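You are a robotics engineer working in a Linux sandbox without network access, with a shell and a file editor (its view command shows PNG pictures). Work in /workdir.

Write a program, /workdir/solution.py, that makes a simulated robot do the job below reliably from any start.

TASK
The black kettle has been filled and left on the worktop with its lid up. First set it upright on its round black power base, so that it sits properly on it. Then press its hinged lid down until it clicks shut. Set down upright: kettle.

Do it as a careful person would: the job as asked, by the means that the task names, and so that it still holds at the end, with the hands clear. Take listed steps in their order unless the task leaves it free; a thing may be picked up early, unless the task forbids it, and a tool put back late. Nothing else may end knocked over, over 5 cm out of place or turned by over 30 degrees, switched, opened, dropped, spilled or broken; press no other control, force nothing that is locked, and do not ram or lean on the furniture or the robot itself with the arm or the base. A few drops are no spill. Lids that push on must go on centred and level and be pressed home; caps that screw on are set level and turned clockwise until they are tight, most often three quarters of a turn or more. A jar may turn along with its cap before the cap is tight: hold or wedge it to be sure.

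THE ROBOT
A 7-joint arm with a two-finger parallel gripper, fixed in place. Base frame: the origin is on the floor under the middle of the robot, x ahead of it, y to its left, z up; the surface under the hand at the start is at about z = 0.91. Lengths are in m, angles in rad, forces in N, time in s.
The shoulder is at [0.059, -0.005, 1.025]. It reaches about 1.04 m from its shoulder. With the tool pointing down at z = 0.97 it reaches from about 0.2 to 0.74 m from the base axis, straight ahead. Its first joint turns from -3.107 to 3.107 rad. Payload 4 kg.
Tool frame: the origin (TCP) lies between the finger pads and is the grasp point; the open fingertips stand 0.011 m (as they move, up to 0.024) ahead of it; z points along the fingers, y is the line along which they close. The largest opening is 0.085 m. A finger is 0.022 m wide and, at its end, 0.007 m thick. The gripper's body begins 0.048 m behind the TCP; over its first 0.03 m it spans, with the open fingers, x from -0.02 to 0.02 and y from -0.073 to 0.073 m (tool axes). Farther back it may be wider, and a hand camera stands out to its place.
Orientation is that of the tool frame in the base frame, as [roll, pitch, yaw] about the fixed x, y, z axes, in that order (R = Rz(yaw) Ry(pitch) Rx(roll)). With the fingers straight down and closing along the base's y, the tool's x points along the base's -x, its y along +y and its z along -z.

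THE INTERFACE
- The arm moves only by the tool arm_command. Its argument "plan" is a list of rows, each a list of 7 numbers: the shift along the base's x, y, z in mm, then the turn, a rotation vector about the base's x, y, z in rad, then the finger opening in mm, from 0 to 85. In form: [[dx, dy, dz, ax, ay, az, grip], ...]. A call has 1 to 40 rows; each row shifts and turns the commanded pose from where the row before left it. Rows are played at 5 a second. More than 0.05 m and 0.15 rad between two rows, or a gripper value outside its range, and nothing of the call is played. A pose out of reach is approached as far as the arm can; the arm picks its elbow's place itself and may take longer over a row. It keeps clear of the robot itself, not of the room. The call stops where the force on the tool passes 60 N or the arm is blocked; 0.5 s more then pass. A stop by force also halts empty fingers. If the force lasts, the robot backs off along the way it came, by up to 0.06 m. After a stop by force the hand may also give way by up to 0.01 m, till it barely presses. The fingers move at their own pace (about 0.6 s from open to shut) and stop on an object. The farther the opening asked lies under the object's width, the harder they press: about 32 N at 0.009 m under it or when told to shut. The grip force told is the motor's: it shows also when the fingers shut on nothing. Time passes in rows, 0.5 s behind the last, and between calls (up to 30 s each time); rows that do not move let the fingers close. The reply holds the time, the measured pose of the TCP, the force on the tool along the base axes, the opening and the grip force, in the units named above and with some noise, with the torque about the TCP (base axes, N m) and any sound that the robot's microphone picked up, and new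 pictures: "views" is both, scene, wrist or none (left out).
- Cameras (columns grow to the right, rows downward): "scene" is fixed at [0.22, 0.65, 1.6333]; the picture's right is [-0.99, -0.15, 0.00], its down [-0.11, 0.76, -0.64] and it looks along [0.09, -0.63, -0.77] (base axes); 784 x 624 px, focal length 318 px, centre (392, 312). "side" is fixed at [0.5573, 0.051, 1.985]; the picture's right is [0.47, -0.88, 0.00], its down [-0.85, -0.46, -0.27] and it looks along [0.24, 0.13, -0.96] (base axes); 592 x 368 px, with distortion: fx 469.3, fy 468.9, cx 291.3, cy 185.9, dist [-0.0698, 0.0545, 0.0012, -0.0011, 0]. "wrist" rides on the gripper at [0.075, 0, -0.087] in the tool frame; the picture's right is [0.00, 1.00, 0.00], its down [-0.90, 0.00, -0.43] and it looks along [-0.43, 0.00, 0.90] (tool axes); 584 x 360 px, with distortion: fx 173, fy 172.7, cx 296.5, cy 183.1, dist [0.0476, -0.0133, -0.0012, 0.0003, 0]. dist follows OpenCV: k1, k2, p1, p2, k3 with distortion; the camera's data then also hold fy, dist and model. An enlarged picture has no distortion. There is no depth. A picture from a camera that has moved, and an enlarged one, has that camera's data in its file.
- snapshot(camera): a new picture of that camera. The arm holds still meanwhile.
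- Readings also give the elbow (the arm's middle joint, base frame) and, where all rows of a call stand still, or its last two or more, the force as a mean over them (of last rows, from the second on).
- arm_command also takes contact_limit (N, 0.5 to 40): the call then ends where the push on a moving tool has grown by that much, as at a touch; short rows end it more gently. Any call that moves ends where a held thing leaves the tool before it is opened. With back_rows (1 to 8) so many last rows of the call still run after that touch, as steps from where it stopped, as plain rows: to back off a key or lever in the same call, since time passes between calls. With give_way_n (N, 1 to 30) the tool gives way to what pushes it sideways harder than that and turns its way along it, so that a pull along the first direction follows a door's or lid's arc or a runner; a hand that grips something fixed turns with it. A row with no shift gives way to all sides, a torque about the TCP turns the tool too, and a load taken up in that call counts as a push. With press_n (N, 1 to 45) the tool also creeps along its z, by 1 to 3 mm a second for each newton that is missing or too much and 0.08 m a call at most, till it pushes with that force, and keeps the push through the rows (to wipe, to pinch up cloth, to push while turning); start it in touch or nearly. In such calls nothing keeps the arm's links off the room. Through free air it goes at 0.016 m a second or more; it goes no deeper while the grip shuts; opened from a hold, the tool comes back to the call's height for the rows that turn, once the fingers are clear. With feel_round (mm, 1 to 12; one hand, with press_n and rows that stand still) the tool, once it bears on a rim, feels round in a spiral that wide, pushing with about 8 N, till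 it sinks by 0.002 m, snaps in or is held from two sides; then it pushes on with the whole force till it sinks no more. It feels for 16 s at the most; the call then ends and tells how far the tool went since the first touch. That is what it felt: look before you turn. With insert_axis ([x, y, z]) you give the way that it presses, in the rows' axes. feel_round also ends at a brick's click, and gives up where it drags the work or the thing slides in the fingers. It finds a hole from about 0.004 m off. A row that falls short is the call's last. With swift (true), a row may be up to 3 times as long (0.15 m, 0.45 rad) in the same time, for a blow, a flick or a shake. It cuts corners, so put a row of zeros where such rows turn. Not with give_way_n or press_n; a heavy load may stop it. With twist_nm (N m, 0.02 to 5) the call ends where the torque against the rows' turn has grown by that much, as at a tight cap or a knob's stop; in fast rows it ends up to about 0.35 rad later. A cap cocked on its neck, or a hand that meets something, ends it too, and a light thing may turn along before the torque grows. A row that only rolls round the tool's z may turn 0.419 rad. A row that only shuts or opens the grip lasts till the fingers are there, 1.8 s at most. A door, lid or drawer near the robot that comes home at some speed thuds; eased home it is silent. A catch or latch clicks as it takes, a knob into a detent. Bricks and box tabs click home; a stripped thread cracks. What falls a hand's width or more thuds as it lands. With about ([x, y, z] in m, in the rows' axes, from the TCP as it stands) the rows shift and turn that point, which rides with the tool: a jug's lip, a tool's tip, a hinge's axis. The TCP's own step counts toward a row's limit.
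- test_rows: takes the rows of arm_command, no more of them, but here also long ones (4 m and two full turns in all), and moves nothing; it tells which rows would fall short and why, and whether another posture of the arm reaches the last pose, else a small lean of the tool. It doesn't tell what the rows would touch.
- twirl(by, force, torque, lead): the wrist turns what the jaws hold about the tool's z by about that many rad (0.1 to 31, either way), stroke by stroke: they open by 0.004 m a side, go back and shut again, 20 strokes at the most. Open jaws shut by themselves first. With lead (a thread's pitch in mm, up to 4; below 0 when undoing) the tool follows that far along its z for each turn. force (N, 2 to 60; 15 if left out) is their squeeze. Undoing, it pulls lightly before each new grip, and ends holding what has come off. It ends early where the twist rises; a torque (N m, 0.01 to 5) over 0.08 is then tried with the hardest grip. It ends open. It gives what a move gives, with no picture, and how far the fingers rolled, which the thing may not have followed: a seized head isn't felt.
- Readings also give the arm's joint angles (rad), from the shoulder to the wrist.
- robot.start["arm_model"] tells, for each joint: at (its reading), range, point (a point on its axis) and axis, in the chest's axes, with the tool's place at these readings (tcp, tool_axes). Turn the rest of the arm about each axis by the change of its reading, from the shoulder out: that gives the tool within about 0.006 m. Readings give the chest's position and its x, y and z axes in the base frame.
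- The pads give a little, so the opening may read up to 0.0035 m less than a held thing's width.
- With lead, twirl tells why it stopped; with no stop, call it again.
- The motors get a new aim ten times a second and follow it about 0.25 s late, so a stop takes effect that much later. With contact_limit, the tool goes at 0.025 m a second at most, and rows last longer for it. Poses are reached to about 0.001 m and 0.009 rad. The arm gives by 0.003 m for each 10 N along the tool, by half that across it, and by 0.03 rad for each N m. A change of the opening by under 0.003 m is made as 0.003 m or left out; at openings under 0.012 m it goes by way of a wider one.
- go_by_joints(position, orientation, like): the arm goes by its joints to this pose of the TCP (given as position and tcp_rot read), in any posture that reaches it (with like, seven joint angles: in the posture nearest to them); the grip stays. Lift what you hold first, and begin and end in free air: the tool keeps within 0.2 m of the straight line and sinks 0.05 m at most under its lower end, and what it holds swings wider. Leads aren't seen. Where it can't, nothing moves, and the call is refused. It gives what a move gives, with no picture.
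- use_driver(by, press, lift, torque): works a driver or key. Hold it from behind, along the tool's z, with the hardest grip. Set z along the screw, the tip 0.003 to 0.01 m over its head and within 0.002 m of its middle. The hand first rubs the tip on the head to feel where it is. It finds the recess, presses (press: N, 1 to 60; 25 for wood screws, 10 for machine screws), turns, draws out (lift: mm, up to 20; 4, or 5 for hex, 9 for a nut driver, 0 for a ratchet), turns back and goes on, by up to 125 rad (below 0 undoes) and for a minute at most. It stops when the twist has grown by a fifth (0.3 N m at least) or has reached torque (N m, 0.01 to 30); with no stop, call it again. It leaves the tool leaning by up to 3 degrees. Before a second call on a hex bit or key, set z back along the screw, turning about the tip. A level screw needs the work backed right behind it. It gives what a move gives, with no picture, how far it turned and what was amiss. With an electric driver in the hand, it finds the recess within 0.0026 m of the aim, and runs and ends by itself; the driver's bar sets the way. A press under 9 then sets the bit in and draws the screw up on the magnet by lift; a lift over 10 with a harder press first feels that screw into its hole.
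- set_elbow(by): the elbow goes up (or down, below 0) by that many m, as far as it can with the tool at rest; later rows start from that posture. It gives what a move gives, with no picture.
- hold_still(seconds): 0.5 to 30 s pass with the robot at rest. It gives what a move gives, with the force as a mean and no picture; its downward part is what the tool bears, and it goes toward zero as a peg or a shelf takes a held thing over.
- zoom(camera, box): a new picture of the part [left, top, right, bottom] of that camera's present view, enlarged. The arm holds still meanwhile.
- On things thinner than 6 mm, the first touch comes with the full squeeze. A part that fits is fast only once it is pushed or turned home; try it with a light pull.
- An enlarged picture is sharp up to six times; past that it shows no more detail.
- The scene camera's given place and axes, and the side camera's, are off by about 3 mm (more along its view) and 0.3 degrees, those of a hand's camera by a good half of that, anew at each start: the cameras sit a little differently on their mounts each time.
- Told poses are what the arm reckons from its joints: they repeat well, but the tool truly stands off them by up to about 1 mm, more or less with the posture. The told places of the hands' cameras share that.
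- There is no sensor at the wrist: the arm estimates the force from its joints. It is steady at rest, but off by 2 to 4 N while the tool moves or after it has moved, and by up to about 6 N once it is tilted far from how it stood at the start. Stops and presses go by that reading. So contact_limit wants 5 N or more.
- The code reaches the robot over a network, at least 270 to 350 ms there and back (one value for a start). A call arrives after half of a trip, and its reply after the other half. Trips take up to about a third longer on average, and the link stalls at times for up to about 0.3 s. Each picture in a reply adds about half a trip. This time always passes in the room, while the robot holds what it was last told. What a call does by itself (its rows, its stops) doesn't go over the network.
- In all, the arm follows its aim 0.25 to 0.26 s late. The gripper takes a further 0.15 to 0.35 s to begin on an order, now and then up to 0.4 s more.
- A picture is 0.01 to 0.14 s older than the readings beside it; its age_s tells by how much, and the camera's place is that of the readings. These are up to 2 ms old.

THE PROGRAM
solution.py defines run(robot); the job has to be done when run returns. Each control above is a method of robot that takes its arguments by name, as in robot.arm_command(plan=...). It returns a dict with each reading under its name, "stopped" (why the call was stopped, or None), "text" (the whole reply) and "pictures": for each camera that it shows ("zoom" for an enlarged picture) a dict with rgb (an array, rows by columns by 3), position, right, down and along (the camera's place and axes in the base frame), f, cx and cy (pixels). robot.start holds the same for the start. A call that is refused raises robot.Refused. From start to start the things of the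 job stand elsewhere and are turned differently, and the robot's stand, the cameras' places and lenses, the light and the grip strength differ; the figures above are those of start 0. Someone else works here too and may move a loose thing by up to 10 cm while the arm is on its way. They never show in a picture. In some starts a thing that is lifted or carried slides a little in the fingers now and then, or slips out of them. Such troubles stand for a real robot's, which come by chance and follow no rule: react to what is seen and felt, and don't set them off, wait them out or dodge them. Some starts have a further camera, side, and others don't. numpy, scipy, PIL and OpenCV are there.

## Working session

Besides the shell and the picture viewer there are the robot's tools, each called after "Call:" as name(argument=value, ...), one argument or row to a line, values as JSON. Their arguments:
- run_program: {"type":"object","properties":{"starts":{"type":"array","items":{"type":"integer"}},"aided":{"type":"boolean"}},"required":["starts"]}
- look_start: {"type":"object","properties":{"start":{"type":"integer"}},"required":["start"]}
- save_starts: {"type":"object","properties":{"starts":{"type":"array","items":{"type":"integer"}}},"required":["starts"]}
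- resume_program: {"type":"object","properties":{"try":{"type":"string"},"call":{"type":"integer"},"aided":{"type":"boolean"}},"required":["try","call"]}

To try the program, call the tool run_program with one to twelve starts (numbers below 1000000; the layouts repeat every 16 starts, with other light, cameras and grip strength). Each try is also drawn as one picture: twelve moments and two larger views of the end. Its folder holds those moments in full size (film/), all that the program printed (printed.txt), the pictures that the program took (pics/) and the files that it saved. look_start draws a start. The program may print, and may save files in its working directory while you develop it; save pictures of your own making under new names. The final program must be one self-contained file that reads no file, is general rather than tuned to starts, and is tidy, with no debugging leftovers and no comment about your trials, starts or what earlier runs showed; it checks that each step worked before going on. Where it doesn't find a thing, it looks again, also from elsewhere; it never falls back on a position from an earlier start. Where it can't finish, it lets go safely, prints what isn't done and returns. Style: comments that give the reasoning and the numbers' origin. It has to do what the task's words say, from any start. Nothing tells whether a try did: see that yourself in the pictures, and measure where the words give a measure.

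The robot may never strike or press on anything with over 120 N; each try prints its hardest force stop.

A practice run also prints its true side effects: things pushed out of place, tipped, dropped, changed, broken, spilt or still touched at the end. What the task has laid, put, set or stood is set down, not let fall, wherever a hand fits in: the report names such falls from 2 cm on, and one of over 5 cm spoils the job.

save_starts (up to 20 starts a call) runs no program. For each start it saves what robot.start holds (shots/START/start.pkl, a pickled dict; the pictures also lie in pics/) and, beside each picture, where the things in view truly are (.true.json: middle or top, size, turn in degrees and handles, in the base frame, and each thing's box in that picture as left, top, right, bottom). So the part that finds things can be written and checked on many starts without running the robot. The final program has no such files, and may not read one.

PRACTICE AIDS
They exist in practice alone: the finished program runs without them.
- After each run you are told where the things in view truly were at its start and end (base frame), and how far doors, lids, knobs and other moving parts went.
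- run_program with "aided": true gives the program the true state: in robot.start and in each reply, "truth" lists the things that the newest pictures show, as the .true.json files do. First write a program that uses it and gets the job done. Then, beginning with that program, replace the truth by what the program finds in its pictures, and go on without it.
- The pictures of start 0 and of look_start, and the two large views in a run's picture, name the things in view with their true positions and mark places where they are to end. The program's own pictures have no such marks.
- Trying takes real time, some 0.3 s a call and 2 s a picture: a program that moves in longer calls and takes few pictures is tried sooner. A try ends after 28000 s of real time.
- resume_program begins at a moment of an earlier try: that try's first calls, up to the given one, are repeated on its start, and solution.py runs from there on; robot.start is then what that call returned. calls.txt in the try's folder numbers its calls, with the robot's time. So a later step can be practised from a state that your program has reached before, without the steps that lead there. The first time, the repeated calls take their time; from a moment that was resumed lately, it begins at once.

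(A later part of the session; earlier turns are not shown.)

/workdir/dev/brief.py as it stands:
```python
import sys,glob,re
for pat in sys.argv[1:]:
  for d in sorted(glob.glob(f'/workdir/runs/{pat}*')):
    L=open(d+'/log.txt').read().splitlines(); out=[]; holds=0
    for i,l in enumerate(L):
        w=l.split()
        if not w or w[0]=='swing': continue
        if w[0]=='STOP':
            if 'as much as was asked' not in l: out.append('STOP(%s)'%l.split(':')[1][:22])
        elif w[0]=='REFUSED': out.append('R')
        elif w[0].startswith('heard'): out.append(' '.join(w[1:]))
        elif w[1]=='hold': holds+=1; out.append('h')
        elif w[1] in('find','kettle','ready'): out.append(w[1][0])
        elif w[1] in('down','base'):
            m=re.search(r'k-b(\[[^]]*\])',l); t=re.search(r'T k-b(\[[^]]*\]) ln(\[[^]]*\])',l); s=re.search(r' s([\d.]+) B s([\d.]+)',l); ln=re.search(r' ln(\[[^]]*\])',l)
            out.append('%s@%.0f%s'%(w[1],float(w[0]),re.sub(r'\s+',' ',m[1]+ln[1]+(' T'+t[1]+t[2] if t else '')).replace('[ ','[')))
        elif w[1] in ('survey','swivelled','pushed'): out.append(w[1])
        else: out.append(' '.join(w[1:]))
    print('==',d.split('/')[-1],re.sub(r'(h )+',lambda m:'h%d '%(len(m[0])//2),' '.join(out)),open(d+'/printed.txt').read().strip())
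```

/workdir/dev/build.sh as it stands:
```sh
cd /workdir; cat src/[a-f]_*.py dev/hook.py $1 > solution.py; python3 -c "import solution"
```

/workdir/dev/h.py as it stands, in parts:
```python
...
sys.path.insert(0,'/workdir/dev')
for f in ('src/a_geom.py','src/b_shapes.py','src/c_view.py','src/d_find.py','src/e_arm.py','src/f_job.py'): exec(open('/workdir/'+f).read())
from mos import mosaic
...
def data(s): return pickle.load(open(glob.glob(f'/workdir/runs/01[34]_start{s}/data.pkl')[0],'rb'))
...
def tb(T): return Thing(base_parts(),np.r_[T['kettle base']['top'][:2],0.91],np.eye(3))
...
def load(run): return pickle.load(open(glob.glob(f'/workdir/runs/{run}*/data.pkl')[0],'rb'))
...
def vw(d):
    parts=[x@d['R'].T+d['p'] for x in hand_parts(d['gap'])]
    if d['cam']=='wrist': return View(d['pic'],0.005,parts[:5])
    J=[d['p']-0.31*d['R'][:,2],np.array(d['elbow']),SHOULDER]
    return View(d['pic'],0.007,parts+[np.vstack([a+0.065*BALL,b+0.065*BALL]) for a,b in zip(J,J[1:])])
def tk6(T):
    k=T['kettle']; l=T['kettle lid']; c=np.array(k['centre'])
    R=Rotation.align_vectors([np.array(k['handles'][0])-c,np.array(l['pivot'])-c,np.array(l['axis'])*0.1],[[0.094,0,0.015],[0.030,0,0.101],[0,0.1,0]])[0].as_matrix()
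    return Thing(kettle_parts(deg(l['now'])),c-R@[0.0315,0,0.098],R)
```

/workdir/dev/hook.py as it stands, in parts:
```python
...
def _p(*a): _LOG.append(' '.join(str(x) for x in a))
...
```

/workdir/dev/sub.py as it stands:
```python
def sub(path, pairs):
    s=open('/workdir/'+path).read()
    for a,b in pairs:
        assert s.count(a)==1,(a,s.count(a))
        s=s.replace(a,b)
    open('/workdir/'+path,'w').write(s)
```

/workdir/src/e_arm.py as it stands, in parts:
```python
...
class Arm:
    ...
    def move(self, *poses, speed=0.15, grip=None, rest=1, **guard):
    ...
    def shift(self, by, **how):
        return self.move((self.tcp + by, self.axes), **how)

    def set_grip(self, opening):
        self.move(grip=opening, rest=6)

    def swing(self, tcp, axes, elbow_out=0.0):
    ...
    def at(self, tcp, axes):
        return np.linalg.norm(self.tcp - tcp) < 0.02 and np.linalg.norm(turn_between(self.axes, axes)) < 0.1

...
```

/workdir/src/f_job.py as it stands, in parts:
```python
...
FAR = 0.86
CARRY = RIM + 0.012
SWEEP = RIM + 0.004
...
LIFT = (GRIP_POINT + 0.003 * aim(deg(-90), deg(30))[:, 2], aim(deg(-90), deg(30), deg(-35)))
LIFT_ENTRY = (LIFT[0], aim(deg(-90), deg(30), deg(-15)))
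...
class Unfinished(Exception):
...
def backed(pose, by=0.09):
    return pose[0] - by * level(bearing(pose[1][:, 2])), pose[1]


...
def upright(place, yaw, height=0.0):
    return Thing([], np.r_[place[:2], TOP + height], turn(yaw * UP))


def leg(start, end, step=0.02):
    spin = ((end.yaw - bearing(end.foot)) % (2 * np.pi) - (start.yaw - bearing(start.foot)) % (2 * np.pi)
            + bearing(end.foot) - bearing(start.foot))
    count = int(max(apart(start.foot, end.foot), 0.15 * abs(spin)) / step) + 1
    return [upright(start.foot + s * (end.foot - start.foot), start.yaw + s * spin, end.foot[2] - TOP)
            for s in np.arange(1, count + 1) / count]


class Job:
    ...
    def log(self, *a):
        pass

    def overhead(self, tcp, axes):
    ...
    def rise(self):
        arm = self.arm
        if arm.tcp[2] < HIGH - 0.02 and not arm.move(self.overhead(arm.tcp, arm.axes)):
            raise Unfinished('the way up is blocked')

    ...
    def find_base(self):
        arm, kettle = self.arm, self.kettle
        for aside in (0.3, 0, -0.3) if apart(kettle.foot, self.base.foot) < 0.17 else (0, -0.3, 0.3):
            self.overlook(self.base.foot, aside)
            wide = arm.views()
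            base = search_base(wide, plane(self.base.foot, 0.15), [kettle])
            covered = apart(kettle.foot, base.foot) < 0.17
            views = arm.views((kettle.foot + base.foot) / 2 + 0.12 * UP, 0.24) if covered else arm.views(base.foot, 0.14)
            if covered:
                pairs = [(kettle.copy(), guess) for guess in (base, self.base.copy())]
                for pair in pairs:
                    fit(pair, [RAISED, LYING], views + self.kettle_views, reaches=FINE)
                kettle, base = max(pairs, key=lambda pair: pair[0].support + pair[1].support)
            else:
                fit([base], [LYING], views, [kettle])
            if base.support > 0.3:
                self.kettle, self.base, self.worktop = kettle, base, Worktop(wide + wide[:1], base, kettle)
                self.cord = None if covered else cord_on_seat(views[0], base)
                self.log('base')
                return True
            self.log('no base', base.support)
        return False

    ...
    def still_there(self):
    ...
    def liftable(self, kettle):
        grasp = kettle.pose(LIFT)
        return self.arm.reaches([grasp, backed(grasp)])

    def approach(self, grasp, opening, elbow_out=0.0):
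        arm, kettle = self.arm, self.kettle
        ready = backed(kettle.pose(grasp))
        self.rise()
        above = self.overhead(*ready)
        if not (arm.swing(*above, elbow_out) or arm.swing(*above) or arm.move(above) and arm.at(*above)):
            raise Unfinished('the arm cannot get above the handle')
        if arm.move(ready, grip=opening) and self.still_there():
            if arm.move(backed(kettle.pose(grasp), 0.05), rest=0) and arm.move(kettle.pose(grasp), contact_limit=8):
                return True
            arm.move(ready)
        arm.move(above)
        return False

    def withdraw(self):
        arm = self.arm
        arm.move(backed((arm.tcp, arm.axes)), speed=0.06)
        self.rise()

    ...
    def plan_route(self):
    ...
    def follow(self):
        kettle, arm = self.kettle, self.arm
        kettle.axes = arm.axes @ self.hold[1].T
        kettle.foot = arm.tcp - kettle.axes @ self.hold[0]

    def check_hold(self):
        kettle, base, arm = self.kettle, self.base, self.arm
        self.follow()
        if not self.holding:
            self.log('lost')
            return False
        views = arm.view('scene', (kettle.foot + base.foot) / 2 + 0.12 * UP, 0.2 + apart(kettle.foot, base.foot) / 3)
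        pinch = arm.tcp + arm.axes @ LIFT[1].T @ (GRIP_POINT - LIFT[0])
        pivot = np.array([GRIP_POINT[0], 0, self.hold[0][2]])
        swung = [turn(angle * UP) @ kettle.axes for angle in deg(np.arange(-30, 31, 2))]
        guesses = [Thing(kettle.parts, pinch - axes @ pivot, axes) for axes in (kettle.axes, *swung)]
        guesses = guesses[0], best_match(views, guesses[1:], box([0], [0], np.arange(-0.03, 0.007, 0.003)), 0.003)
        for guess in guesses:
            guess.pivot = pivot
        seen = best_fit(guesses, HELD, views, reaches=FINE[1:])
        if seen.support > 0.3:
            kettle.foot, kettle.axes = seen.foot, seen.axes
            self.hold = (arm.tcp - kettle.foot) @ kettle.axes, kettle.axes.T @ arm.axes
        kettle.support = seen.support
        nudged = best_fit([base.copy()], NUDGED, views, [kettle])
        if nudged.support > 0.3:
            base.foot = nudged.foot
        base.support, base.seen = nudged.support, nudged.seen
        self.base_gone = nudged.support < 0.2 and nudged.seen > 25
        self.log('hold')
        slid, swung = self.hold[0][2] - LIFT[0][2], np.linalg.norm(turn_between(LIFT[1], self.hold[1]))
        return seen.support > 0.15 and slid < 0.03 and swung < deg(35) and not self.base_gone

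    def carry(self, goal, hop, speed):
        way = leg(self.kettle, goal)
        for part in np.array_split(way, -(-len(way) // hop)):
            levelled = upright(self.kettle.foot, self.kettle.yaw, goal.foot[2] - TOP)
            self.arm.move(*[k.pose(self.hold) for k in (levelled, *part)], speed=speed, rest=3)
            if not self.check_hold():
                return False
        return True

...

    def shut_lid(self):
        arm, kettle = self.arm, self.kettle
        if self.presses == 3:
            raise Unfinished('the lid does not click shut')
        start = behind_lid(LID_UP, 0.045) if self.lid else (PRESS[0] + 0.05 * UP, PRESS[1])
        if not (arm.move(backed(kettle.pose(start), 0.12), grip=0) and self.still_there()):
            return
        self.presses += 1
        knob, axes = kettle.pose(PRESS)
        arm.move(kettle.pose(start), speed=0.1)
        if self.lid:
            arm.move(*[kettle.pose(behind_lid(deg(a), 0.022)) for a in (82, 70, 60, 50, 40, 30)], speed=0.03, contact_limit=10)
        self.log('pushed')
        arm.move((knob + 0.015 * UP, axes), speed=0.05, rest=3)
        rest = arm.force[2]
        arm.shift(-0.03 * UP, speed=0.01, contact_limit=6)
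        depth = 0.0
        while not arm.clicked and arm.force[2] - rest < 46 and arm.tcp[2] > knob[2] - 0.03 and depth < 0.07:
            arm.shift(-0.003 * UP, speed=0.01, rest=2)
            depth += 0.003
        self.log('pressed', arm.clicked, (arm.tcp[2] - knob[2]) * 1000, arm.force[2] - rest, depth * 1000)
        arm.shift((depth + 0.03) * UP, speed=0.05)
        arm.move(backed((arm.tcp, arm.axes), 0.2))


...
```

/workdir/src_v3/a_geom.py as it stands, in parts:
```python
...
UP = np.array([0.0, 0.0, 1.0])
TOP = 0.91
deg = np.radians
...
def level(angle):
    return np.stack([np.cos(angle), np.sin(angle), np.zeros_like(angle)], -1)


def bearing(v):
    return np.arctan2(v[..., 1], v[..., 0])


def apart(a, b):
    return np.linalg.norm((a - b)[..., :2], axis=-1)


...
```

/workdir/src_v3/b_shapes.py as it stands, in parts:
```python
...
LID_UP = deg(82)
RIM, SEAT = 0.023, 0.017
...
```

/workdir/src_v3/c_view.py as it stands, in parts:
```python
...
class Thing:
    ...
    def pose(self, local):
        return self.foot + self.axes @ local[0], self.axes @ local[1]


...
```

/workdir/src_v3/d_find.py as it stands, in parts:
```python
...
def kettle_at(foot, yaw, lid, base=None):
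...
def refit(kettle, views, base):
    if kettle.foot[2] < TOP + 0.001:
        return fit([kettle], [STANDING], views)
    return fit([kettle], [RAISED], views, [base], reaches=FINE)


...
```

```bash
cd /workdir && python3 - <<'E'
import re
exec(open('dev/sub.py').read())
s=open('src/f_job.py').read()
a=s.index("    def approach(self"); b=s.index("    def withdraw(self")
s=s[:a]+'''    def get_ready(self, pose, opening, elbow_out=0.0):
        arm = self.arm
        ready = backed(self.kettle.pose(pose))
        self.rise()
        above = self.overhead(*ready)
        if not (arm.swing(*above, elbow_out) or arm.swing(*above) or arm.move(above) and arm.at(*above)):
            raise Unfinished('the arm cannot get above the kettle')
        return arm.move(ready, grip=opening) and self.still_there()

    def approach(self, grasp, opening, elbow_out=0.0):
        arm, kettle = self.arm, self.kettle
        if not self.get_ready(grasp, opening, elbow_out):
            return False
        if arm.move(backed(kettle.pose(grasp), 0.05), rest=0) and arm.move(kettle.pose(grasp), contact_limit=8):
            return True
        arm.move(backed(kettle.pose(grasp)))
        return False

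'''+s[b:]
a=s.index("    def carry(self"); b=s.index("    def shut_lid(self")
s=s[:a]+'''    def carry(self, goal, hop):
        arm, kettle, height = self.arm, self.kettle, goal.foot[2] - TOP
        way = leg(kettle, goal)
        for part in np.array_split(way, -(-len(way) // hop)):
            if goal.foot[2] - kettle.foot[2] > 0.008 or kettle.tilt > deg(4):
                arm.move(upright(kettle.foot, kettle.yaw, height).pose(self.hold), speed=0.03, rest=3)
                if not self.check_hold():
                    return False
            arm.move(*[k.pose(self.hold) for k in (upright(kettle.foot, kettle.yaw, height), *part)], speed=0.04, rest=3)
            if not self.check_hold():
                return False
        return True

    def place(self):
        arm, kettle, base = self.arm, self.kettle, self.base
        gate, *inward = self.plan_route()
        self.log('route', *[np.r_[(k.foot - base.foot)[:2] * 1000, np.degrees(k.yaw)].astype(int) for k in (gate, *inward[:-1])], self.cord is not None)
        planned, askew = base.foot, apart(kettle.foot, base.foot) < OVERLAP
        if not self.approach(LIFT_ENTRY, 47, deg(55) * (apart(base.foot, 0) > FAR)):
            return
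        arm.move(kettle.pose(LIFT), grip=49, rest=3, speed=0.1)
        arm.set_grip(39)
        self.hold, self.base_gone, picked = LIFT, False, upright(kettle.foot, kettle.yaw, CARRY)
        arm.shift((TOP + CARRY - kettle.foot[2]) * UP, speed=0.02, rest=3)

        def shifted(stop):
            return upright(stop.foot + base.foot - planned, stop.yaw, stop.foot[2] - TOP)

        over = (self.check_hold() and self.carry(gate, 3) and not askew
                and all(self.carry(shifted(stop), 2) for stop in inward))
        near = 0.003 if self.cord is None else 0.006
        for _ in range(2):
            if over and (apart(kettle.foot, base.foot) > near or kettle.tilt > deg(1)):
                over = self.carry(upright(base.foot, kettle.yaw, SWEEP), 2)
        self.placings += over
        if self.holding:
            back = [shifted(gate)] * bool(0.05 * (not self.base_gone) < apart(kettle.foot, base.foot) < OVERLAP)
            for stop in back + [picked] * bool(self.base_gone and not askew):
                arm.move(*[k.pose(self.hold) for k in leg(kettle, stop)], speed=0.04)
                self.follow()
        self.put_down()

    def put_down(self):
        arm = self.arm
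        if self.holding:
            arm.shift(-0.06 * UP, speed=0.01, contact_limit=9)
        self.follow()
        self.log('down')
        self.hold = None
        arm.set_grip(max(49, 1000 * arm.reading['finger_gap'] + 4))
        unrolled = arm.tcp, arm.axes @ LIFT[1].T @ LIFT_ENTRY[1]
        if not arm.move(unrolled, speed=0.1, grip=47):
            arm.move(unrolled, speed=0.1)
        self.withdraw()

'''+s[b:]
open('src/f_job.py','w').write(s)
sub('src/f_job.py',[
("CARRY = RIM + 0.012","OVERLAP = 0.17\nCARRY = RIM + 0.015"),
("""        if not (arm.move(backed(kettle.pose(start), 0.12), grip=0) and self.still_there()):
""","""        if not self.get_ready(start, 0):
"""),
("""        self.base_gone = nudged.support < 0.2 and nudged.seen > 25
""","""        self.base_gone = seen.support > 0.3 and nudged.support < 0.2 and nudged.seen > 25
"""),
("return seen.support > 0.15 and slid","return seen.support > 0.2 and slid"),
])
E
sed -i 's/apart(kettle.foot, self.base.foot) < 0.17/apart(kettle.foot, self.base.foot) < OVERLAP/; s/covered = apart(kettle.foot, base.foot) < 0.17/covered = apart(kettle.foot, base.foot) < OVERLAP/' src/f_job.py
cat > dev/x_moved.py <<'E'

# pretend that things were moved: falsify the estimates once each
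_look = Job.look
def _l(self):
    _look(self)
    self.nlook = getattr(self, 'nlook', 0) + 1
    rng = np.random.default_rng(int(abs(self.arm.robot.start['position'][1]) * 1e4))
    a = rng.uniform(0, 6.28, 2)
    if self.nlook == 1:
        self.kettle.foot = self.kettle.foot + 0.05 * level(bearing(self.kettle.foot) + np.pi + 0.8 * np.sin(a[0])); _p('0 fake kettle')
    elif not getattr(self, 'faked', 0) and self.liftable(self.kettle):
        d = rng.uniform(0.025, 0.09) * level(bearing(self.base.foot) + np.pi + 1.2 * np.sin(a[1]))
        self.faked = 1; self.base.foot = self.base.foot + d; _p('0 fake base', d * 1000)
Job.look = _l
E
sh dev/build.sh dev/x_moved.py
```

```text
(no output)
```

Call:
run_program(
  starts=[40,43,52],
  aided=true,
)

```text
start 40: the program ran to its end; ended at 262 s after 124 calls; force stops 0; side effects: none; picture: runs/037_start40/film.png
truly, at the start (base frame, m): kettle middle [0.785, 0.226, 1.008], turned 105.0 degrees; kettle base top [0.856, -0.115, 0.927], turned -169.0 degrees; kettle lid middle [0.779, 0.246, 1.166], turned to 81.9 degrees (shut 0.0, open 82.0); hob power key middle [0.402, -0.098, 0.916], slid to -0.0 (shut 0.0, open 0.002); hob minus key middle [0.374, -0.127, 0.916], slid to -0.0 (shut 0.0, open 0.002); hob plus key middle [0.346, -0.155, 0.916], slid to -0.0 (shut 0.0, open 0.002); hob one zone key middle [0.303, -0.197, 0.916], slid to -0.0 (shut 0.0, open 0.002); pan lid middle [0.474, -0.304, 1.021], turned -135.0 degrees; dryer dial middle [0.407, -0.079, 0.762], turned to 0.0 degrees (shut 0.0, open 300.0); dryer water tank middle [0.707, 0.06, 0.762], slid to 0.0 (shut 0.0, open 0.26); hob two zone key middle [0.275, -0.226, 0.916], slid to -0.0 (shut 0.0, open 0.002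); saucepan middle [0.457, -0.357, 0.967], turned -107.0 degrees
truly, at the end (base frame, m): kettle middle [0.842, -0.091, 1.024], turned 118.0 degrees; kettle base top [0.856, -0.115, 0.927], turned -169.0 degrees; kettle lid middle [0.855, -0.116, 1.125], turned to -0.0 degrees (shut 0.0, open 82.0); hob power key middle [0.402, -0.098, 0.916], slid to -0.0 (shut 0.0, open 0.002)
truly, parts that move: kettle lid turns from 0 (shut) to 82 (open) degrees: 81.9 at the start, -0 to 81.9 on the way, -0 at the end; hob power key slides from 0 (shut) to 2 (open) mm: -0 at the start, -0 to -0 on the way, -0 at the end; hob minus key slides from 0 (shut) to 2 (open) mm: -0 at the start, -0 to -0 on the way, -0 at the end; hob plus key slides from 0 (shut) to 2 (open) mm: -0 at the start, -0 to -0 on the way, -0 at the end; hob one zone key slides from 0 (shut) to 2 (open) mm: -0 at the start, -0 to -0 on the way, -0 at the end; dryer dial turns from 0 (shut) to 300 (open) degrees: 0 at the start, 0 to 0 on the way, 0 at the end; dryer water tank slides from 0 (shut) to 260 (open) mm: 0 at the start, 0 to 0 on the way, 0 at the end; hob two zone key slides from 0 (shut) to 2 (open) mm: -0 at the start, -0 to -0 on the way, -0 at the end
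Done; lean 0.6

start 43: the program ran to its end; ended at 271 s after 121 calls; force stops 0; side effects: none; picture: runs/037_start43/film.png
truly, at the start (base frame, m): kettle middle [0.672, 0.208, 1.008], turned -167.0 degrees; kettle base top [0.824, -0.093, 0.927], turned -1.0 degrees; kettle lid middle [0.651, 0.202, 1.166], turned to 81.9 degrees (shut 0.0, open 82.0); hob power key middle [0.367, -0.063, 0.916], slid to -0.0 (shut 0.0, open 0.002); hob minus key middle [0.339, -0.091, 0.916], slid to -0.0 (shut 0.0, open 0.002); kettle switch middle [0.627, 0.296, 0.932], turned to -0.0 degrees (shut 0.0, open 14.0); hob plus key middle [0.31, -0.12, 0.916], slid to -0.0 (shut 0.0, open 0.002); pan lid middle [0.438, -0.269, 1.021], turned -135.0 degrees; hob one zone key middle [0.268, -0.162, 0.916], slid to -0.0 (shut 0.0, open 0.002); dryer dial middle [0.371, -0.043, 0.762], turned to 0.0 degrees (shut 0.0, open 300.0); dryer water tank middle [0.671, 0.095, 0.762], slid to 0.0 (shut 0.0, open 0.26); saucepan middle [0.422, -0.322, 0.967], turned -107.0 degrees; hob two zone key middle [0.24, -0.19, 0.916], slid to -0.0 (shut 0.0, open 0.002); kettle base middle [0.824, -0.093, 0.921], turned -1.0 degrees
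truly, at the end (base frame, m): kettle middle [0.808, -0.069, 1.024], turned 116.0 degrees; kettle base top [0.825, -0.093, 0.927], turned -2.0 degrees; kettle lid middle [0.82, -0.094, 1.125], turned to -0.0 degrees (shut 0.0, open 82.0); hob minus key middle [0.339, -0.091, 0.916], slid to -0.0 (shut 0.0, open 0.002)
truly, parts that move: kettle lid turns from 0 (shut) to 82 (open) degrees: 81.9 at the start, -0 to 82 on the way, -0 at the end; hob power key slides from 0 (shut) to 2 (open) mm: -0 at the start, -0 to -0 on the way, -0 at the end; hob minus key slides from 0 (shut) to 2 (open) mm: -0 at the start, -0 to -0 on the way, -0 at the end; kettle switch turns from 0 (shut) to 14 (open) degrees: -0 at the start, -0 to -0 on the way, 0 at the end; hob plus key slides from 0 (shut) to 2 (open) mm: -0 at the start, -0 to -0 on the way, -0 at the end; hob one zone key slides from 0 (shut) to 2 (open) mm: -0 at the start, -0 to -0 on the way, -0 at the end; dryer dial turns from 0 (shut) to 300 (open) degrees: 0 at the start, 0 to 0 on the way, 0 at the end; dryer water tank slides from 0 (shut) to 260 (open) mm: 0 at the start, 0 to 0 on the way, 0 at the end
Done; lean 1.0

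start 52: the program ran to its end; ended at 274 s after 119 calls; force stops 0; side effects: none; picture: runs/037_start52/film.png
truly, at the start (base frame, m): kettle middle [0.661, 0.187, 1.008], turned 178.0 degrees; kettle base top [0.882, -0.136, 0.927], turned -22.0 degrees; kettle lid middle [0.639, 0.188, 1.166], turned to 81.9 degrees (shut 0.0, open 82.0); hob power key middle [0.367, -0.063, 0.916], slid to -0.0 (shut 0.0, open 0.002); hob minus key middle [0.339, -0.091, 0.916], slid to -0.0 (shut 0.0, open 0.002); kettle switch middle [0.641, 0.285, 0.932], turned to -0.0 degrees (shut 0.0, open 14.0); hob plus key middle [0.31, -0.12, 0.916], slid to -0.0 (shut 0.0, open 0.002); pan lid middle [0.438, -0.269, 1.021], turned -135.0 degrees; dryer dial middle [0.371, -0.043, 0.762], turned to 0.0 degrees (shut 0.0, open 300.0); saucepan middle [0.422, -0.322, 0.967], turned -107.0 degrees; dryer water tank middle [0.671, 0.095, 0.762], slid to 0.0 (shut 0.0, open 0.26); pan lid middle [0.643, -0.325, 1.031], turned -135.0 degrees
truly, at the end (base frame, m): kettle middle [0.864, -0.111, 1.024], turned 120.0 degrees; kettle base top [0.882, -0.136, 0.927], turned -22.0 degrees; kettle lid middle [0.878, -0.135, 1.125], turned to -0.0 degrees (shut 0.0, open 82.0)
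truly, parts that move: kettle lid turns from 0 (shut) to 82 (open) degrees: 81.9 at the start, -0 to 81.9 on the way, -0 at the end; hob power key slides from 0 (shut) to 2 (open) mm: -0 at the start, -0 to -0 on the way, -0 at the end; hob minus key slides from 0 (shut) to 2 (open) mm: -0 at the start, -0 to -0 on the way, -0 at the end; kettle switch turns from 0 (shut) to 14 (open) degrees: -0 at the start, -0 to -0 on the way, 0 at the end; hob plus key slides from 0 (shut) to 2 (open) mm: -0 at the start, -0 to -0 on the way, -0 at the end; dryer dial turns from 0 (shut) to 300 (open) degrees: 0 at the start, 0 to 0 on the way, 0 at the end; dryer water tank slides from 0 (shut) to 260 (open) mm: 0 at the start, 0 to 0 on the way, 0 at the end; toaster browning dial turns from 0 (shut) to 250 (open) degrees: 100 at the start, 100 to 100 on the way, 100 at the end
Done; lean 1.1
```

```bash
cd /workdir && python3 dev/brief.py 037; for s in 40 43 52; do grep -E " hold " runs/037_start$s/log.txt | sed -E 's/ +/ /g; s/.* s([0-9.]+) B s([0-9.]+).*eB(\[[^]]*\]) T k-b(\[[^]]*\]).* (n[0-9]+).* g([0-9.]+).*/\1 B\2 \5 \3 \4 \6/' | head -9 | tr '\n' ';'; echo; done
```

```text
== 037_start40 survey f k base@22[-61 309 0][-0. -0.] T[-63 311 0][-0. 0.1] fake kettle route [-165.0, 128.0, 117.0] [-47.0, 36.0, 117.0] 0.0 moved 0.09 [5.86, 0.03, 0.0] f k base@54[-60 309 0][-0. -0.] T[-63 311 0][-0. 0.1] fake base [-41.4 6. 0. ] route [28.0, 208.0, 107.0] [8.0, 59.0, 107.0] 0.0 r h1 down@85[-18 305 3][0.5 -0.1] T[-60 307 2][1.3 0.4] f k base@102[-60 307 0][-0. -0.] T[-60 307 0][0. 0.] route [-165.0, 128.0, 117.0] [-47.0, 36.0, 117.0] 0.0 r h13 down@179[-1 -1 20][1. -0.1] T[3 -8 18][2. -0.2] f k base@206[0 0 17][-0.5 0. ] T[1 -4 16][0.1 -0.1] r pushed click 240.3 pressed 1.0 -2.69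 8.2 9.0 R f f k base@260[1 -1 17][-0.2 0.5] T[1 -4 16][0.1 -0.1] Done; lean 0.6
== 037_start43 survey f k base@23[-119 310 0][-0. -0.] T[-121 308 0][-0.1 0. ] fake kettle route [-168.0, 125.0, 118.0] [-48.0, 35.0, 118.0] 0.0 moved 0.17 [2.93, -6.05, -0.0] f k base@51[-120 310 0][-0. -0.] T[-121 308 0][-0.1 0. ] fake base [-11.8 38. 0. ] route [-174.0, 117.0, 116.0] [-49.0, 33.0, 116.0] 0.0 r h2 down@92[-106 273 -2][0.8 0.1] T[-119 308 2][1.1 0. ] f k base@114[-119 309 0][-0. -0.] T[-120 309 0][-0.1 0.2] route [-168.0, 124.0, 118.0] [-48.0, 35.0, 118.0] 0.0 r h12 down@189[0 -1 16][0.6 0.2] T[-5 -5 16][0.5 -0.1] f k base@212[-5 -1 17][0.2 0. ] T[-3 -4 16][-0. -0.] r pushed click 249.8 pressed 1.0 -2.73 13.5 15.0 f f k base@269[-6 0 15][-0.8 -0.5] T[-3 -4 16][-0. -0.] Done; lean 1.0
== 037_start52 survey f k base@23[-190 322 0][0. -0.] T[-190 322 0][0. 0.1] fake kettle route [-175.0, 108.0, 121.0] [-58.0, 14.0, 121.0] 0.0 moved 0.08 [-3.02, -0.24, 0.0] f k base@60[-191 322 0][0. -0.] T[-190 322 0][0. 0.1] fake base [-49.5 -51. 0. ] route [-62.0, 200.0, 102.0] [-17.0, 57.0, 102.0] 0.0 r h1 down@96[-140 373 -2][0.7 0.1] T[-190 324 0][0.8 -0. ] f k base@118[-192 326 0][0. -0.] T[-191 326 0][-0. 0.2] route [-175.0, 108.0, 121.0] [-58.0, 14.0, 121.0] 0.0 r h11 down@192[-1 0 17][0.6 -0.2] T[-1 -3 18][1. 0.] f k base@216[-4 2 17][-0.3 0.1] T[-2 -2 16][-0. -0.] r pushed click 251.7 pressed 1.0 -3.91 9.2 12.0 f f k base@271[-2 -3 15][0.9 -0.7] T[-2 -2 16][-0. -0.] Done; lean 1.1
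0.63 B0.04 n104 [-41 3] [-64 304 41] 45.5;0.51 B0.72 n103 [ 6 -4] [-65 301 35] 45.2;0.56 B0.73 n90 [ 7 -5] [-96 252 36] 45.2;0.60 B0.71 n64 [ 7 -6] [-120 206 33] 45.2;0.66 B0.53 n38 [ 7 -6] [-147 157 35] 45.2;0.70 B0.58 n26 [ 9 -5] [-164 127 34] 45.2;0.68 B0.55 n25 [ 9 -4] [-134 104 34] 45.2;0.70 B0.54 n25 [ 9 -4] [-103 79 34] 45.2;0.67 B0.49 n21 [ 9 -4] [-75 51 29] 45.2;
0.57 B0.04 n20 [-13 37] [-119 311 41] 44.9;0.70 B0.17 n63 [-13 37] [-138 267 39] 44.9;0.60 B0.57 n27 [-1 0] [-117 310 41] 44.9;0.62 B0.62 n71 [0 0] [-133 254 39] 44.9;0.60 B0.50 n42 [1 0] [-149 199 38] 44.4;0.60 B0.41 n33 [1 1] [-161 162 38] 44.4;0.55 B0.50 n45 [1 0] [-171 124 38] 44.4;0.59 B0.55 n42 [ 1 -1] [-142 101 37] 44.4;0.58 B0.53 n38 [1 0] [-112 80 36] 44.4;
0.64 B0.05 n86 [-49 -51] [-191 324 19] 46.4;0.69 B0.62 n83 [ 0 -1] [-190 323 39] 45.5;0.62 B0.74 n66 [0 0] [-187 262 38] 45.5;0.69 B0.52 n37 [ 0 -1] [-182 206 39] 45.5;0.68 B0.49 n41 [ 0 -2] [-178 148 38] 45.5;0.59 B0.51 n50 [ 0 -3] [-176 108 36] 45.5;0.59 B0.55 n47 [ 0 -3] [-147 83 37] 45.5;0.63 B0.52 n43 [ 0 -3] [-118 60 37] 45.5;0.61 B0.48 n36 [ 0 -3] [-87 35 37] 46.1;
```

```bash
cd /workdir && for d in runs/0[123]*; do f=$(ls $d/log.txt $d/printed.txt 2>/dev/null | head -1); x=$(grep -oE "g0\.0/[0-9]+" $f | head -1); y=$(grep -oE "g2[23]\.[0-9]/[0-9]+" $f | head -1); [ -n "$x$y" ] && echo -n "${d#runs/}:$x,$y  "; done; echo; cat > dev/lid.py <<'E'
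from h import *
for f in sorted(glob.glob('/workdir/runs/03[04-9]*/data.pkl')+glob.glob('/workdir/runs/04*/data.pkl')):
    D=pickle.load(open(f,'rb')); out=[]
    idx=[i for i,d in enumerate(D) if d.get('tag')=='find']
    if len(idx)>4: idx=idx[:2]+idx[-2:]
    for i in idx:
        V=[vw(D[i-1]),vw(D[i])]; K=tk6(D[i]['truth']); B=tb(D[i]['truth'])
        V[1].centre=V[1].centre+V[1].f*D[i]['skew']
        r=[]
        for lid in (LID_UP,0.0):
            k=kettle_at(K.foot,K.yaw,lid,B); refit(k,V,B); r+=[k.support,k.top_support]
        out.append('%s %.2f/%.2f/%.2f'%('U' if D[i]['truth']['kettle lid']['now']>40 else 'D',r[0],r[1],r[2]))
    print(f.split('/')[-2],' | '.join(out))
E
cd dev; python3 lid.py
```

```text
017_start10:,g23.2/35  019_start2:g0.0/21,g23.7/30  020_start13:g0.0/26,  023_start13:g0.0/27,  023_start2:g0.0/23,  023_start7:,g23.2/38  030_start17:g0.0/36,g23.2/44  030_start20:g0.0/30,  030_start22:g0.0/33,g23.0/42  030_start25:g0.0/31,g23.1/44  034_start21:g0.0/34,  034_start27:g0.0/30,  034_start28:g0.0/23,g23.3/26  034_start31:g0.0/22,g23.1/23  035_start18:g0.0/34,  035_start29:g0.0/22,  035_start30:g0.0/30,  035_start37:g0.0/32,  036_start32:g0.0/19,  036_start35:g0.0/36,  036_start39:g0.0/27,g22.9/38  036_start40:g0.0/17,  036_start41:g0.0/18,g23.1/22  036_start42:g0.0/17,g23.6/19  037_start40:g0.0/18,  037_start43:g0.0/18,  037_start52:g0.0/22,  
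030_start16 U 0.50/0.30/0.47 | U 0.54/0.72/0.38 | U 0.51/0.50/0.46 | U 0.52/0.60/0.43
030_start17 U 0.53/0.64/0.46 | U 0.58/0.77/0.45 | U 0.53/0.76/0.37 | D 0.34/0.04/0.51
030_start20 U 0.54/0.44/0.47 | U 0.50/0.76/0.32 | D 0.31/0.04/0.39
030_start21 
030_start22 U 0.53/0.48/0.48 | U 0.59/0.57/0.48 | U 0.45/0.55/0.35 | D 0.33/0.05/0.47
030_start25 U 0.45/0.49/0.32 | U 0.50/0.52/0.44 | D 0.42/0.08/0.49 | D 0.34/0.16/0.47
034_start21 U 0.57/0.76/0.45 | U 0.56/0.73/0.44 | D 0.40/0.13/0.51
034_start27 U 0.50/0.28/0.47 | U 0.52/0.73/0.37 | D 0.39/0.07/0.49
034_start28 U 0.45/0.51/0.39 | U 0.55/0.50/0.45 | U 0.50/0.63/0.38 | D 0.37/0.11/0.49
034_start31 U 0.49/0.38/0.48 | U 0.46/0.35/0.45 | U 0.45/0.63/0.34 | D 0.35/0.04/0.49
035_start18 U 0.44/0.40/0.40 | U 0.53/0.80/0.36 | D 0.33/0.01/0.47
035_start29 U 0.50/0.33/0.44 | U 0.53/0.81/0.34 | D 0.32/0.07/0.46
035_start30 U 0.44/0.24/0.45 | U 0.42/0.64/0.32 | D 0.30/0.06/0.43
035_start37 U 0.46/0.44/0.39 | U 0.55/0.64/0.47 | U 0.50/0.68/0.40 | D 0.36/0.09/0.49
036_start32 U 0.48/0.41/0.43 | U 0.50/0.67/0.32 | U 0.49/0.60/0.40 | D 0.36/0.08/0.52
036_start35 U 0.48/0.35/0.42 | U 0.46/0.65/0.32 | D 0.33/0.10/0.42
036_start39 U 0.56/0.42/0.50 | U 0.58/0.51/0.48 | U 0.41/0.69/0.28 | D 0.27/0.02/0.39
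036_start40 U 0.48/0.32/0.49 | U 0.45/0.33/0.43 | U 0.43/0.59/0.33 | D 0.37/0.13/0.47
036_start41 U 0.44/0.37/0.37 | U 0.46/0.45/0.44 | U 0.46/0.57/0.36 | D 0.32/0.07/0.46
036_start42 U 0.44/0.37/0.39 | U 0.52/0.68/0.38 | U 0.50/0.63/0.35 | D 0.38/0.15/0.47
037_start40 U 0.48/0.32/0.48 | U 0.47/0.28/0.48 | U 0.45/0.64/0.36 | D 0.36/0.09/0.49
037_start43 U 0.55/0.47/0.47 | U 0.53/0.43/0.46 | U 0.45/0.58/0.34 | D 0.34/0.09/0.45
037_start52 U 0.54/0.48/0.47 | U 0.53/0.50/0.45 | U 0.47/0.76/0.34 | D 0.34/0.05/0.47
```

```bash
cd /workdir && ls && wc -l src/*.py && cat dev/build.sh && cat dev/hook.py && cat src/a_geom.py src/b_shapes.py
```

```text
dev
m.png
m1.png
m_scene.png
m_side.png
pics
runs
shots
solution.py
src
src_old
src_v2
src_v3
start0
tab.py
   47 src/a_geom.py
   26 src/b_shapes.py
  176 src/c_view.py
  120 src/d_find.py
  118 src/e_arm.py
  398 src/f_job.py
  885 total
cd /workdir; cat src/[a-f]_*.py dev/hook.py $1 > solution.py; python3 -c "import solution"


# ---- development only ----
import pickle as _pk
np.set_printoptions(precision=1, suppress=True, linewidth=200)
_T = {}
_LOG = []
def _p(*a): _LOG.append(' '.join(str(x) for x in a))
_call, _view = Arm.call, Arm.view
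_SAVED = []
def _fk(m, q, chest):
    R = np.eye(3); t = np.zeros(3); P = []
    for i in range(7):
        p = np.array(m['point'][i]) + chest; P.append(R @ p + t)
        r = turn(unit(np.array(m['axis'][i])) * (q[i] - m['at'][i])); t = t + R @ (p - r @ p); R = R @ r
    return R @ (np.array(m['tcp']) + chest) + t, R @ np.array(m['tool_axes']).T, P
def _c(self, control, **kw):
    q0 = np.array(self.reading['joint angles'])
    try: r = _call(self, control, **kw)
    except self.robot.Refused as e:
        _p('   REFUSED', control, e, np.round(kw.get('position', 0), 2).tolist(), np.round(kw.get('like', 0), 2).tolist()); raise
    if control == 'go_by_joints':
        q1 = np.array(r['joint angles']); pts = []
        for s in np.linspace(0, 1, 15):
            p, R, P = _fk(self.robot.start['arm_model'], q0 + s * (q1 - q0), np.array(self.robot.start['chest position']))
            pts += [np.vstack(hand_parts(0.085)) @ R.T + p]
        pts = np.vstack(pts); far = apart(pts, 0) > 0.42
        _p('   swing', q0, q1, 'far top %.2f low %.2f' % (pts[far, 2].max(), pts[:, 2].min()))
    for t in r.get('truth') or []: _T.setdefault(t['name'], {}).update(t)
    if r.get('stopped'): _p('   STOP', r['stopped'][:90])
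    for l in r['text'].splitlines():
        if l.startswith('heard'): _p('   ', l, r.get('time'))
    if control in ('zoom', 'snapshot'):
        _SAVED.append(dict(cam=kw['camera'], pic=r['pictures'].get('zoom') or r['pictures'][kw['camera']], p=self.tcp, R=self.axes, gap=self.reading['finger_gap'], elbow=self.reading['elbow'], time=self.reading['time'], truth=_pk.loads(_pk.dumps(_T))))
    return r
Arm.call = _c
def _true_kettle():
    k = _T['kettle']; l = _T['kettle lid']; c = np.array(k['centre'])
    R = Rotation.align_vectors([np.array(k['handles'][0]) - c, np.array(l['pivot']) - c, np.array(l['axis']) * 0.1], [[0.094, 0, 0.015], [0.030, 0, 0.101], [0, 0.1, 0]])[0].as_matrix()
    return c - R @ [0.0315, 0, 0.098], R
def _lean(R):
    y = bearing(R[:, 0]); return np.degrees([R[:, 2] @ level(y), R[:, 2] @ level(y + np.pi / 2)])
def _log(self, tag, *a):
    arm = self.arm; k, b = self.kettle, self.base; r = arm.reading
    s = '%5.1f %-9s %s' % (r['time'], tag, ' '.join(str(np.round(np.array(x) * 1.0, 2).tolist()) for x in a))
    if not a:
        s += 'K %s y%.0f ln%s s%.2f B s%.2f k-b%s' % ((k.foot * 1000).round().astype(int), np.degrees(k.yaw), _lean(k.axes), k.support, b.support, ((k.foot - b.foot) * 1000).round().astype(int))
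        if 'kettle' in _T and 'kettle base' in _T:
            c, R = _true_kettle(); B = np.r_[_T['kettle base']['top'][:2], TOP]
            s += ' | eK%s ey%.1f eB%s T k-b%s ln%s by%.0f lid%.0f' % (((k.foot - c) * 1000).round().astype(int), np.degrees(wrap(k.yaw - bearing(R[:, 0]))), ((b.foot - B)[:2] * 1000).round().astype(int), ((c - B) * 1000).round().astype(int), _lean(R), _T['kettle base']['yaw'], _T['kettle lid']['now'])
        s += ' n%d' % getattr(b, 'seen', 0) * (tag == 'hold') + ' | F%s g%.1f/%.0f' % (np.round(r['force']).astype(int), r['finger_gap'] * 1000, r['grip_force'])
        if tag in ('ready', 'hold', 'swivelled', 'pushed'): s += ' q%s' % np.array(r['joint angles'])
    if _SAVED: _SAVED[-1].setdefault('tag', tag); _SAVED[-1].setdefault('skew', arm.scene_skew)
    _p(s)
Job.log = _log
_run = run
def run(robot):
    try: _run(robot)
    finally:
        _pk.dump(_SAVED, open('data.pkl', 'wb')); open('log.txt', 'w').write('\n'.join(_LOG) + '\n')
import cv2
import numpy as np
from scipy import ndimage
from scipy.spatial.transform import Rotation

UP = np.array([0.0, 0.0, 1.0])
TOP = 0.91
deg = np.radians


def unit(v):
    return v / np.linalg.norm(v, axis=-1, keepdims=True)


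def level(angle):
    return np.stack([np.cos(angle), np.sin(angle), np.zeros_like(angle)], -1)


def bearing(v):
    return np.arctan2(v[..., 1], v[..., 0])


def apart(a, b):
    return np.linalg.norm((a - b)[..., :2], axis=-1)


def wrap(angle):
    return (angle + np.pi) % (2 * np.pi) - np.pi


def turn(vector):
    return Rotation.from_rotvec(vector).as_matrix()


def turn_between(start, end):
    return Rotation.from_matrix(end @ start.T).as_rotvec()


def ring(radius, height, n=40):
    return radius * level(np.arange(n) * 2 * np.pi / n) + height * UP


def box(xs, ys, zs):
    return np.array([[x, y, z] for x in xs for y in ys for z in zs], float)


BALL = np.vstack([ring(np.cos(e), np.sin(e), 8) for e in (-1.2, -0.6, 0, 0.6, 1.2)])


HANDLE = np.array([(60, 178), (80, 181), (98, 180), (114, 172), (121, 158), (125, 113),
                   (126, 71), (119, 53), (104, 43), (74, 38)]) / 1000
BAR = 0.011
HINGE = np.array([0.0615, 0, 0.199])
LID_UP = deg(82)
RIM, SEAT = 0.023, 0.017


def kettle_parts(lid):
    body = np.vstack([ring(r, z) for r, z in ((76, 0), (78, 4), (78, 16), (60.5, 191), (57, 196))])
    spout = np.vstack([box([x], (-y, y), [z]) for x, y, z in ((-75, 4, 199), (-52, 25, 198), (-64, 5, 165))])
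    switch = box((97, 125), (-11.5, 11.5), (20, 25)) @ turn(deg(-60) * UP).T
    plate = np.vstack([ring(58, 198.5), ring(58, 201), [(-13, 0, 213)]])
    plate[:, 0] = np.maximum(plate[:, 0], -42)
    knob = np.vstack([ring(11, 217, 16), ring(11, 225, 16)]) + (-13, 0, 0)
    hoops = [ring(BAR, 0, 16) @ turn([0, np.arctan2(dr, dz), 0]).T + (r, 0, z)
             for (r, z), (dr, dz) in zip(HANDLE, np.gradient(HANDLE, axis=0))]
    return ([p / 1000 for p in (body, spout, switch)]
            + [(p / 1000 - HINGE) @ turn([0, lid, 0]).T + HINGE for p in (plate, knob)]
            + [np.vstack(pair) for pair in zip(hoops, hoops[1:])])


def base_parts():
    return [np.vstack([ring(r, z, 48) for r, z in ((90, 0), (90, 12), (88.5, 23))]) / 1000]
```

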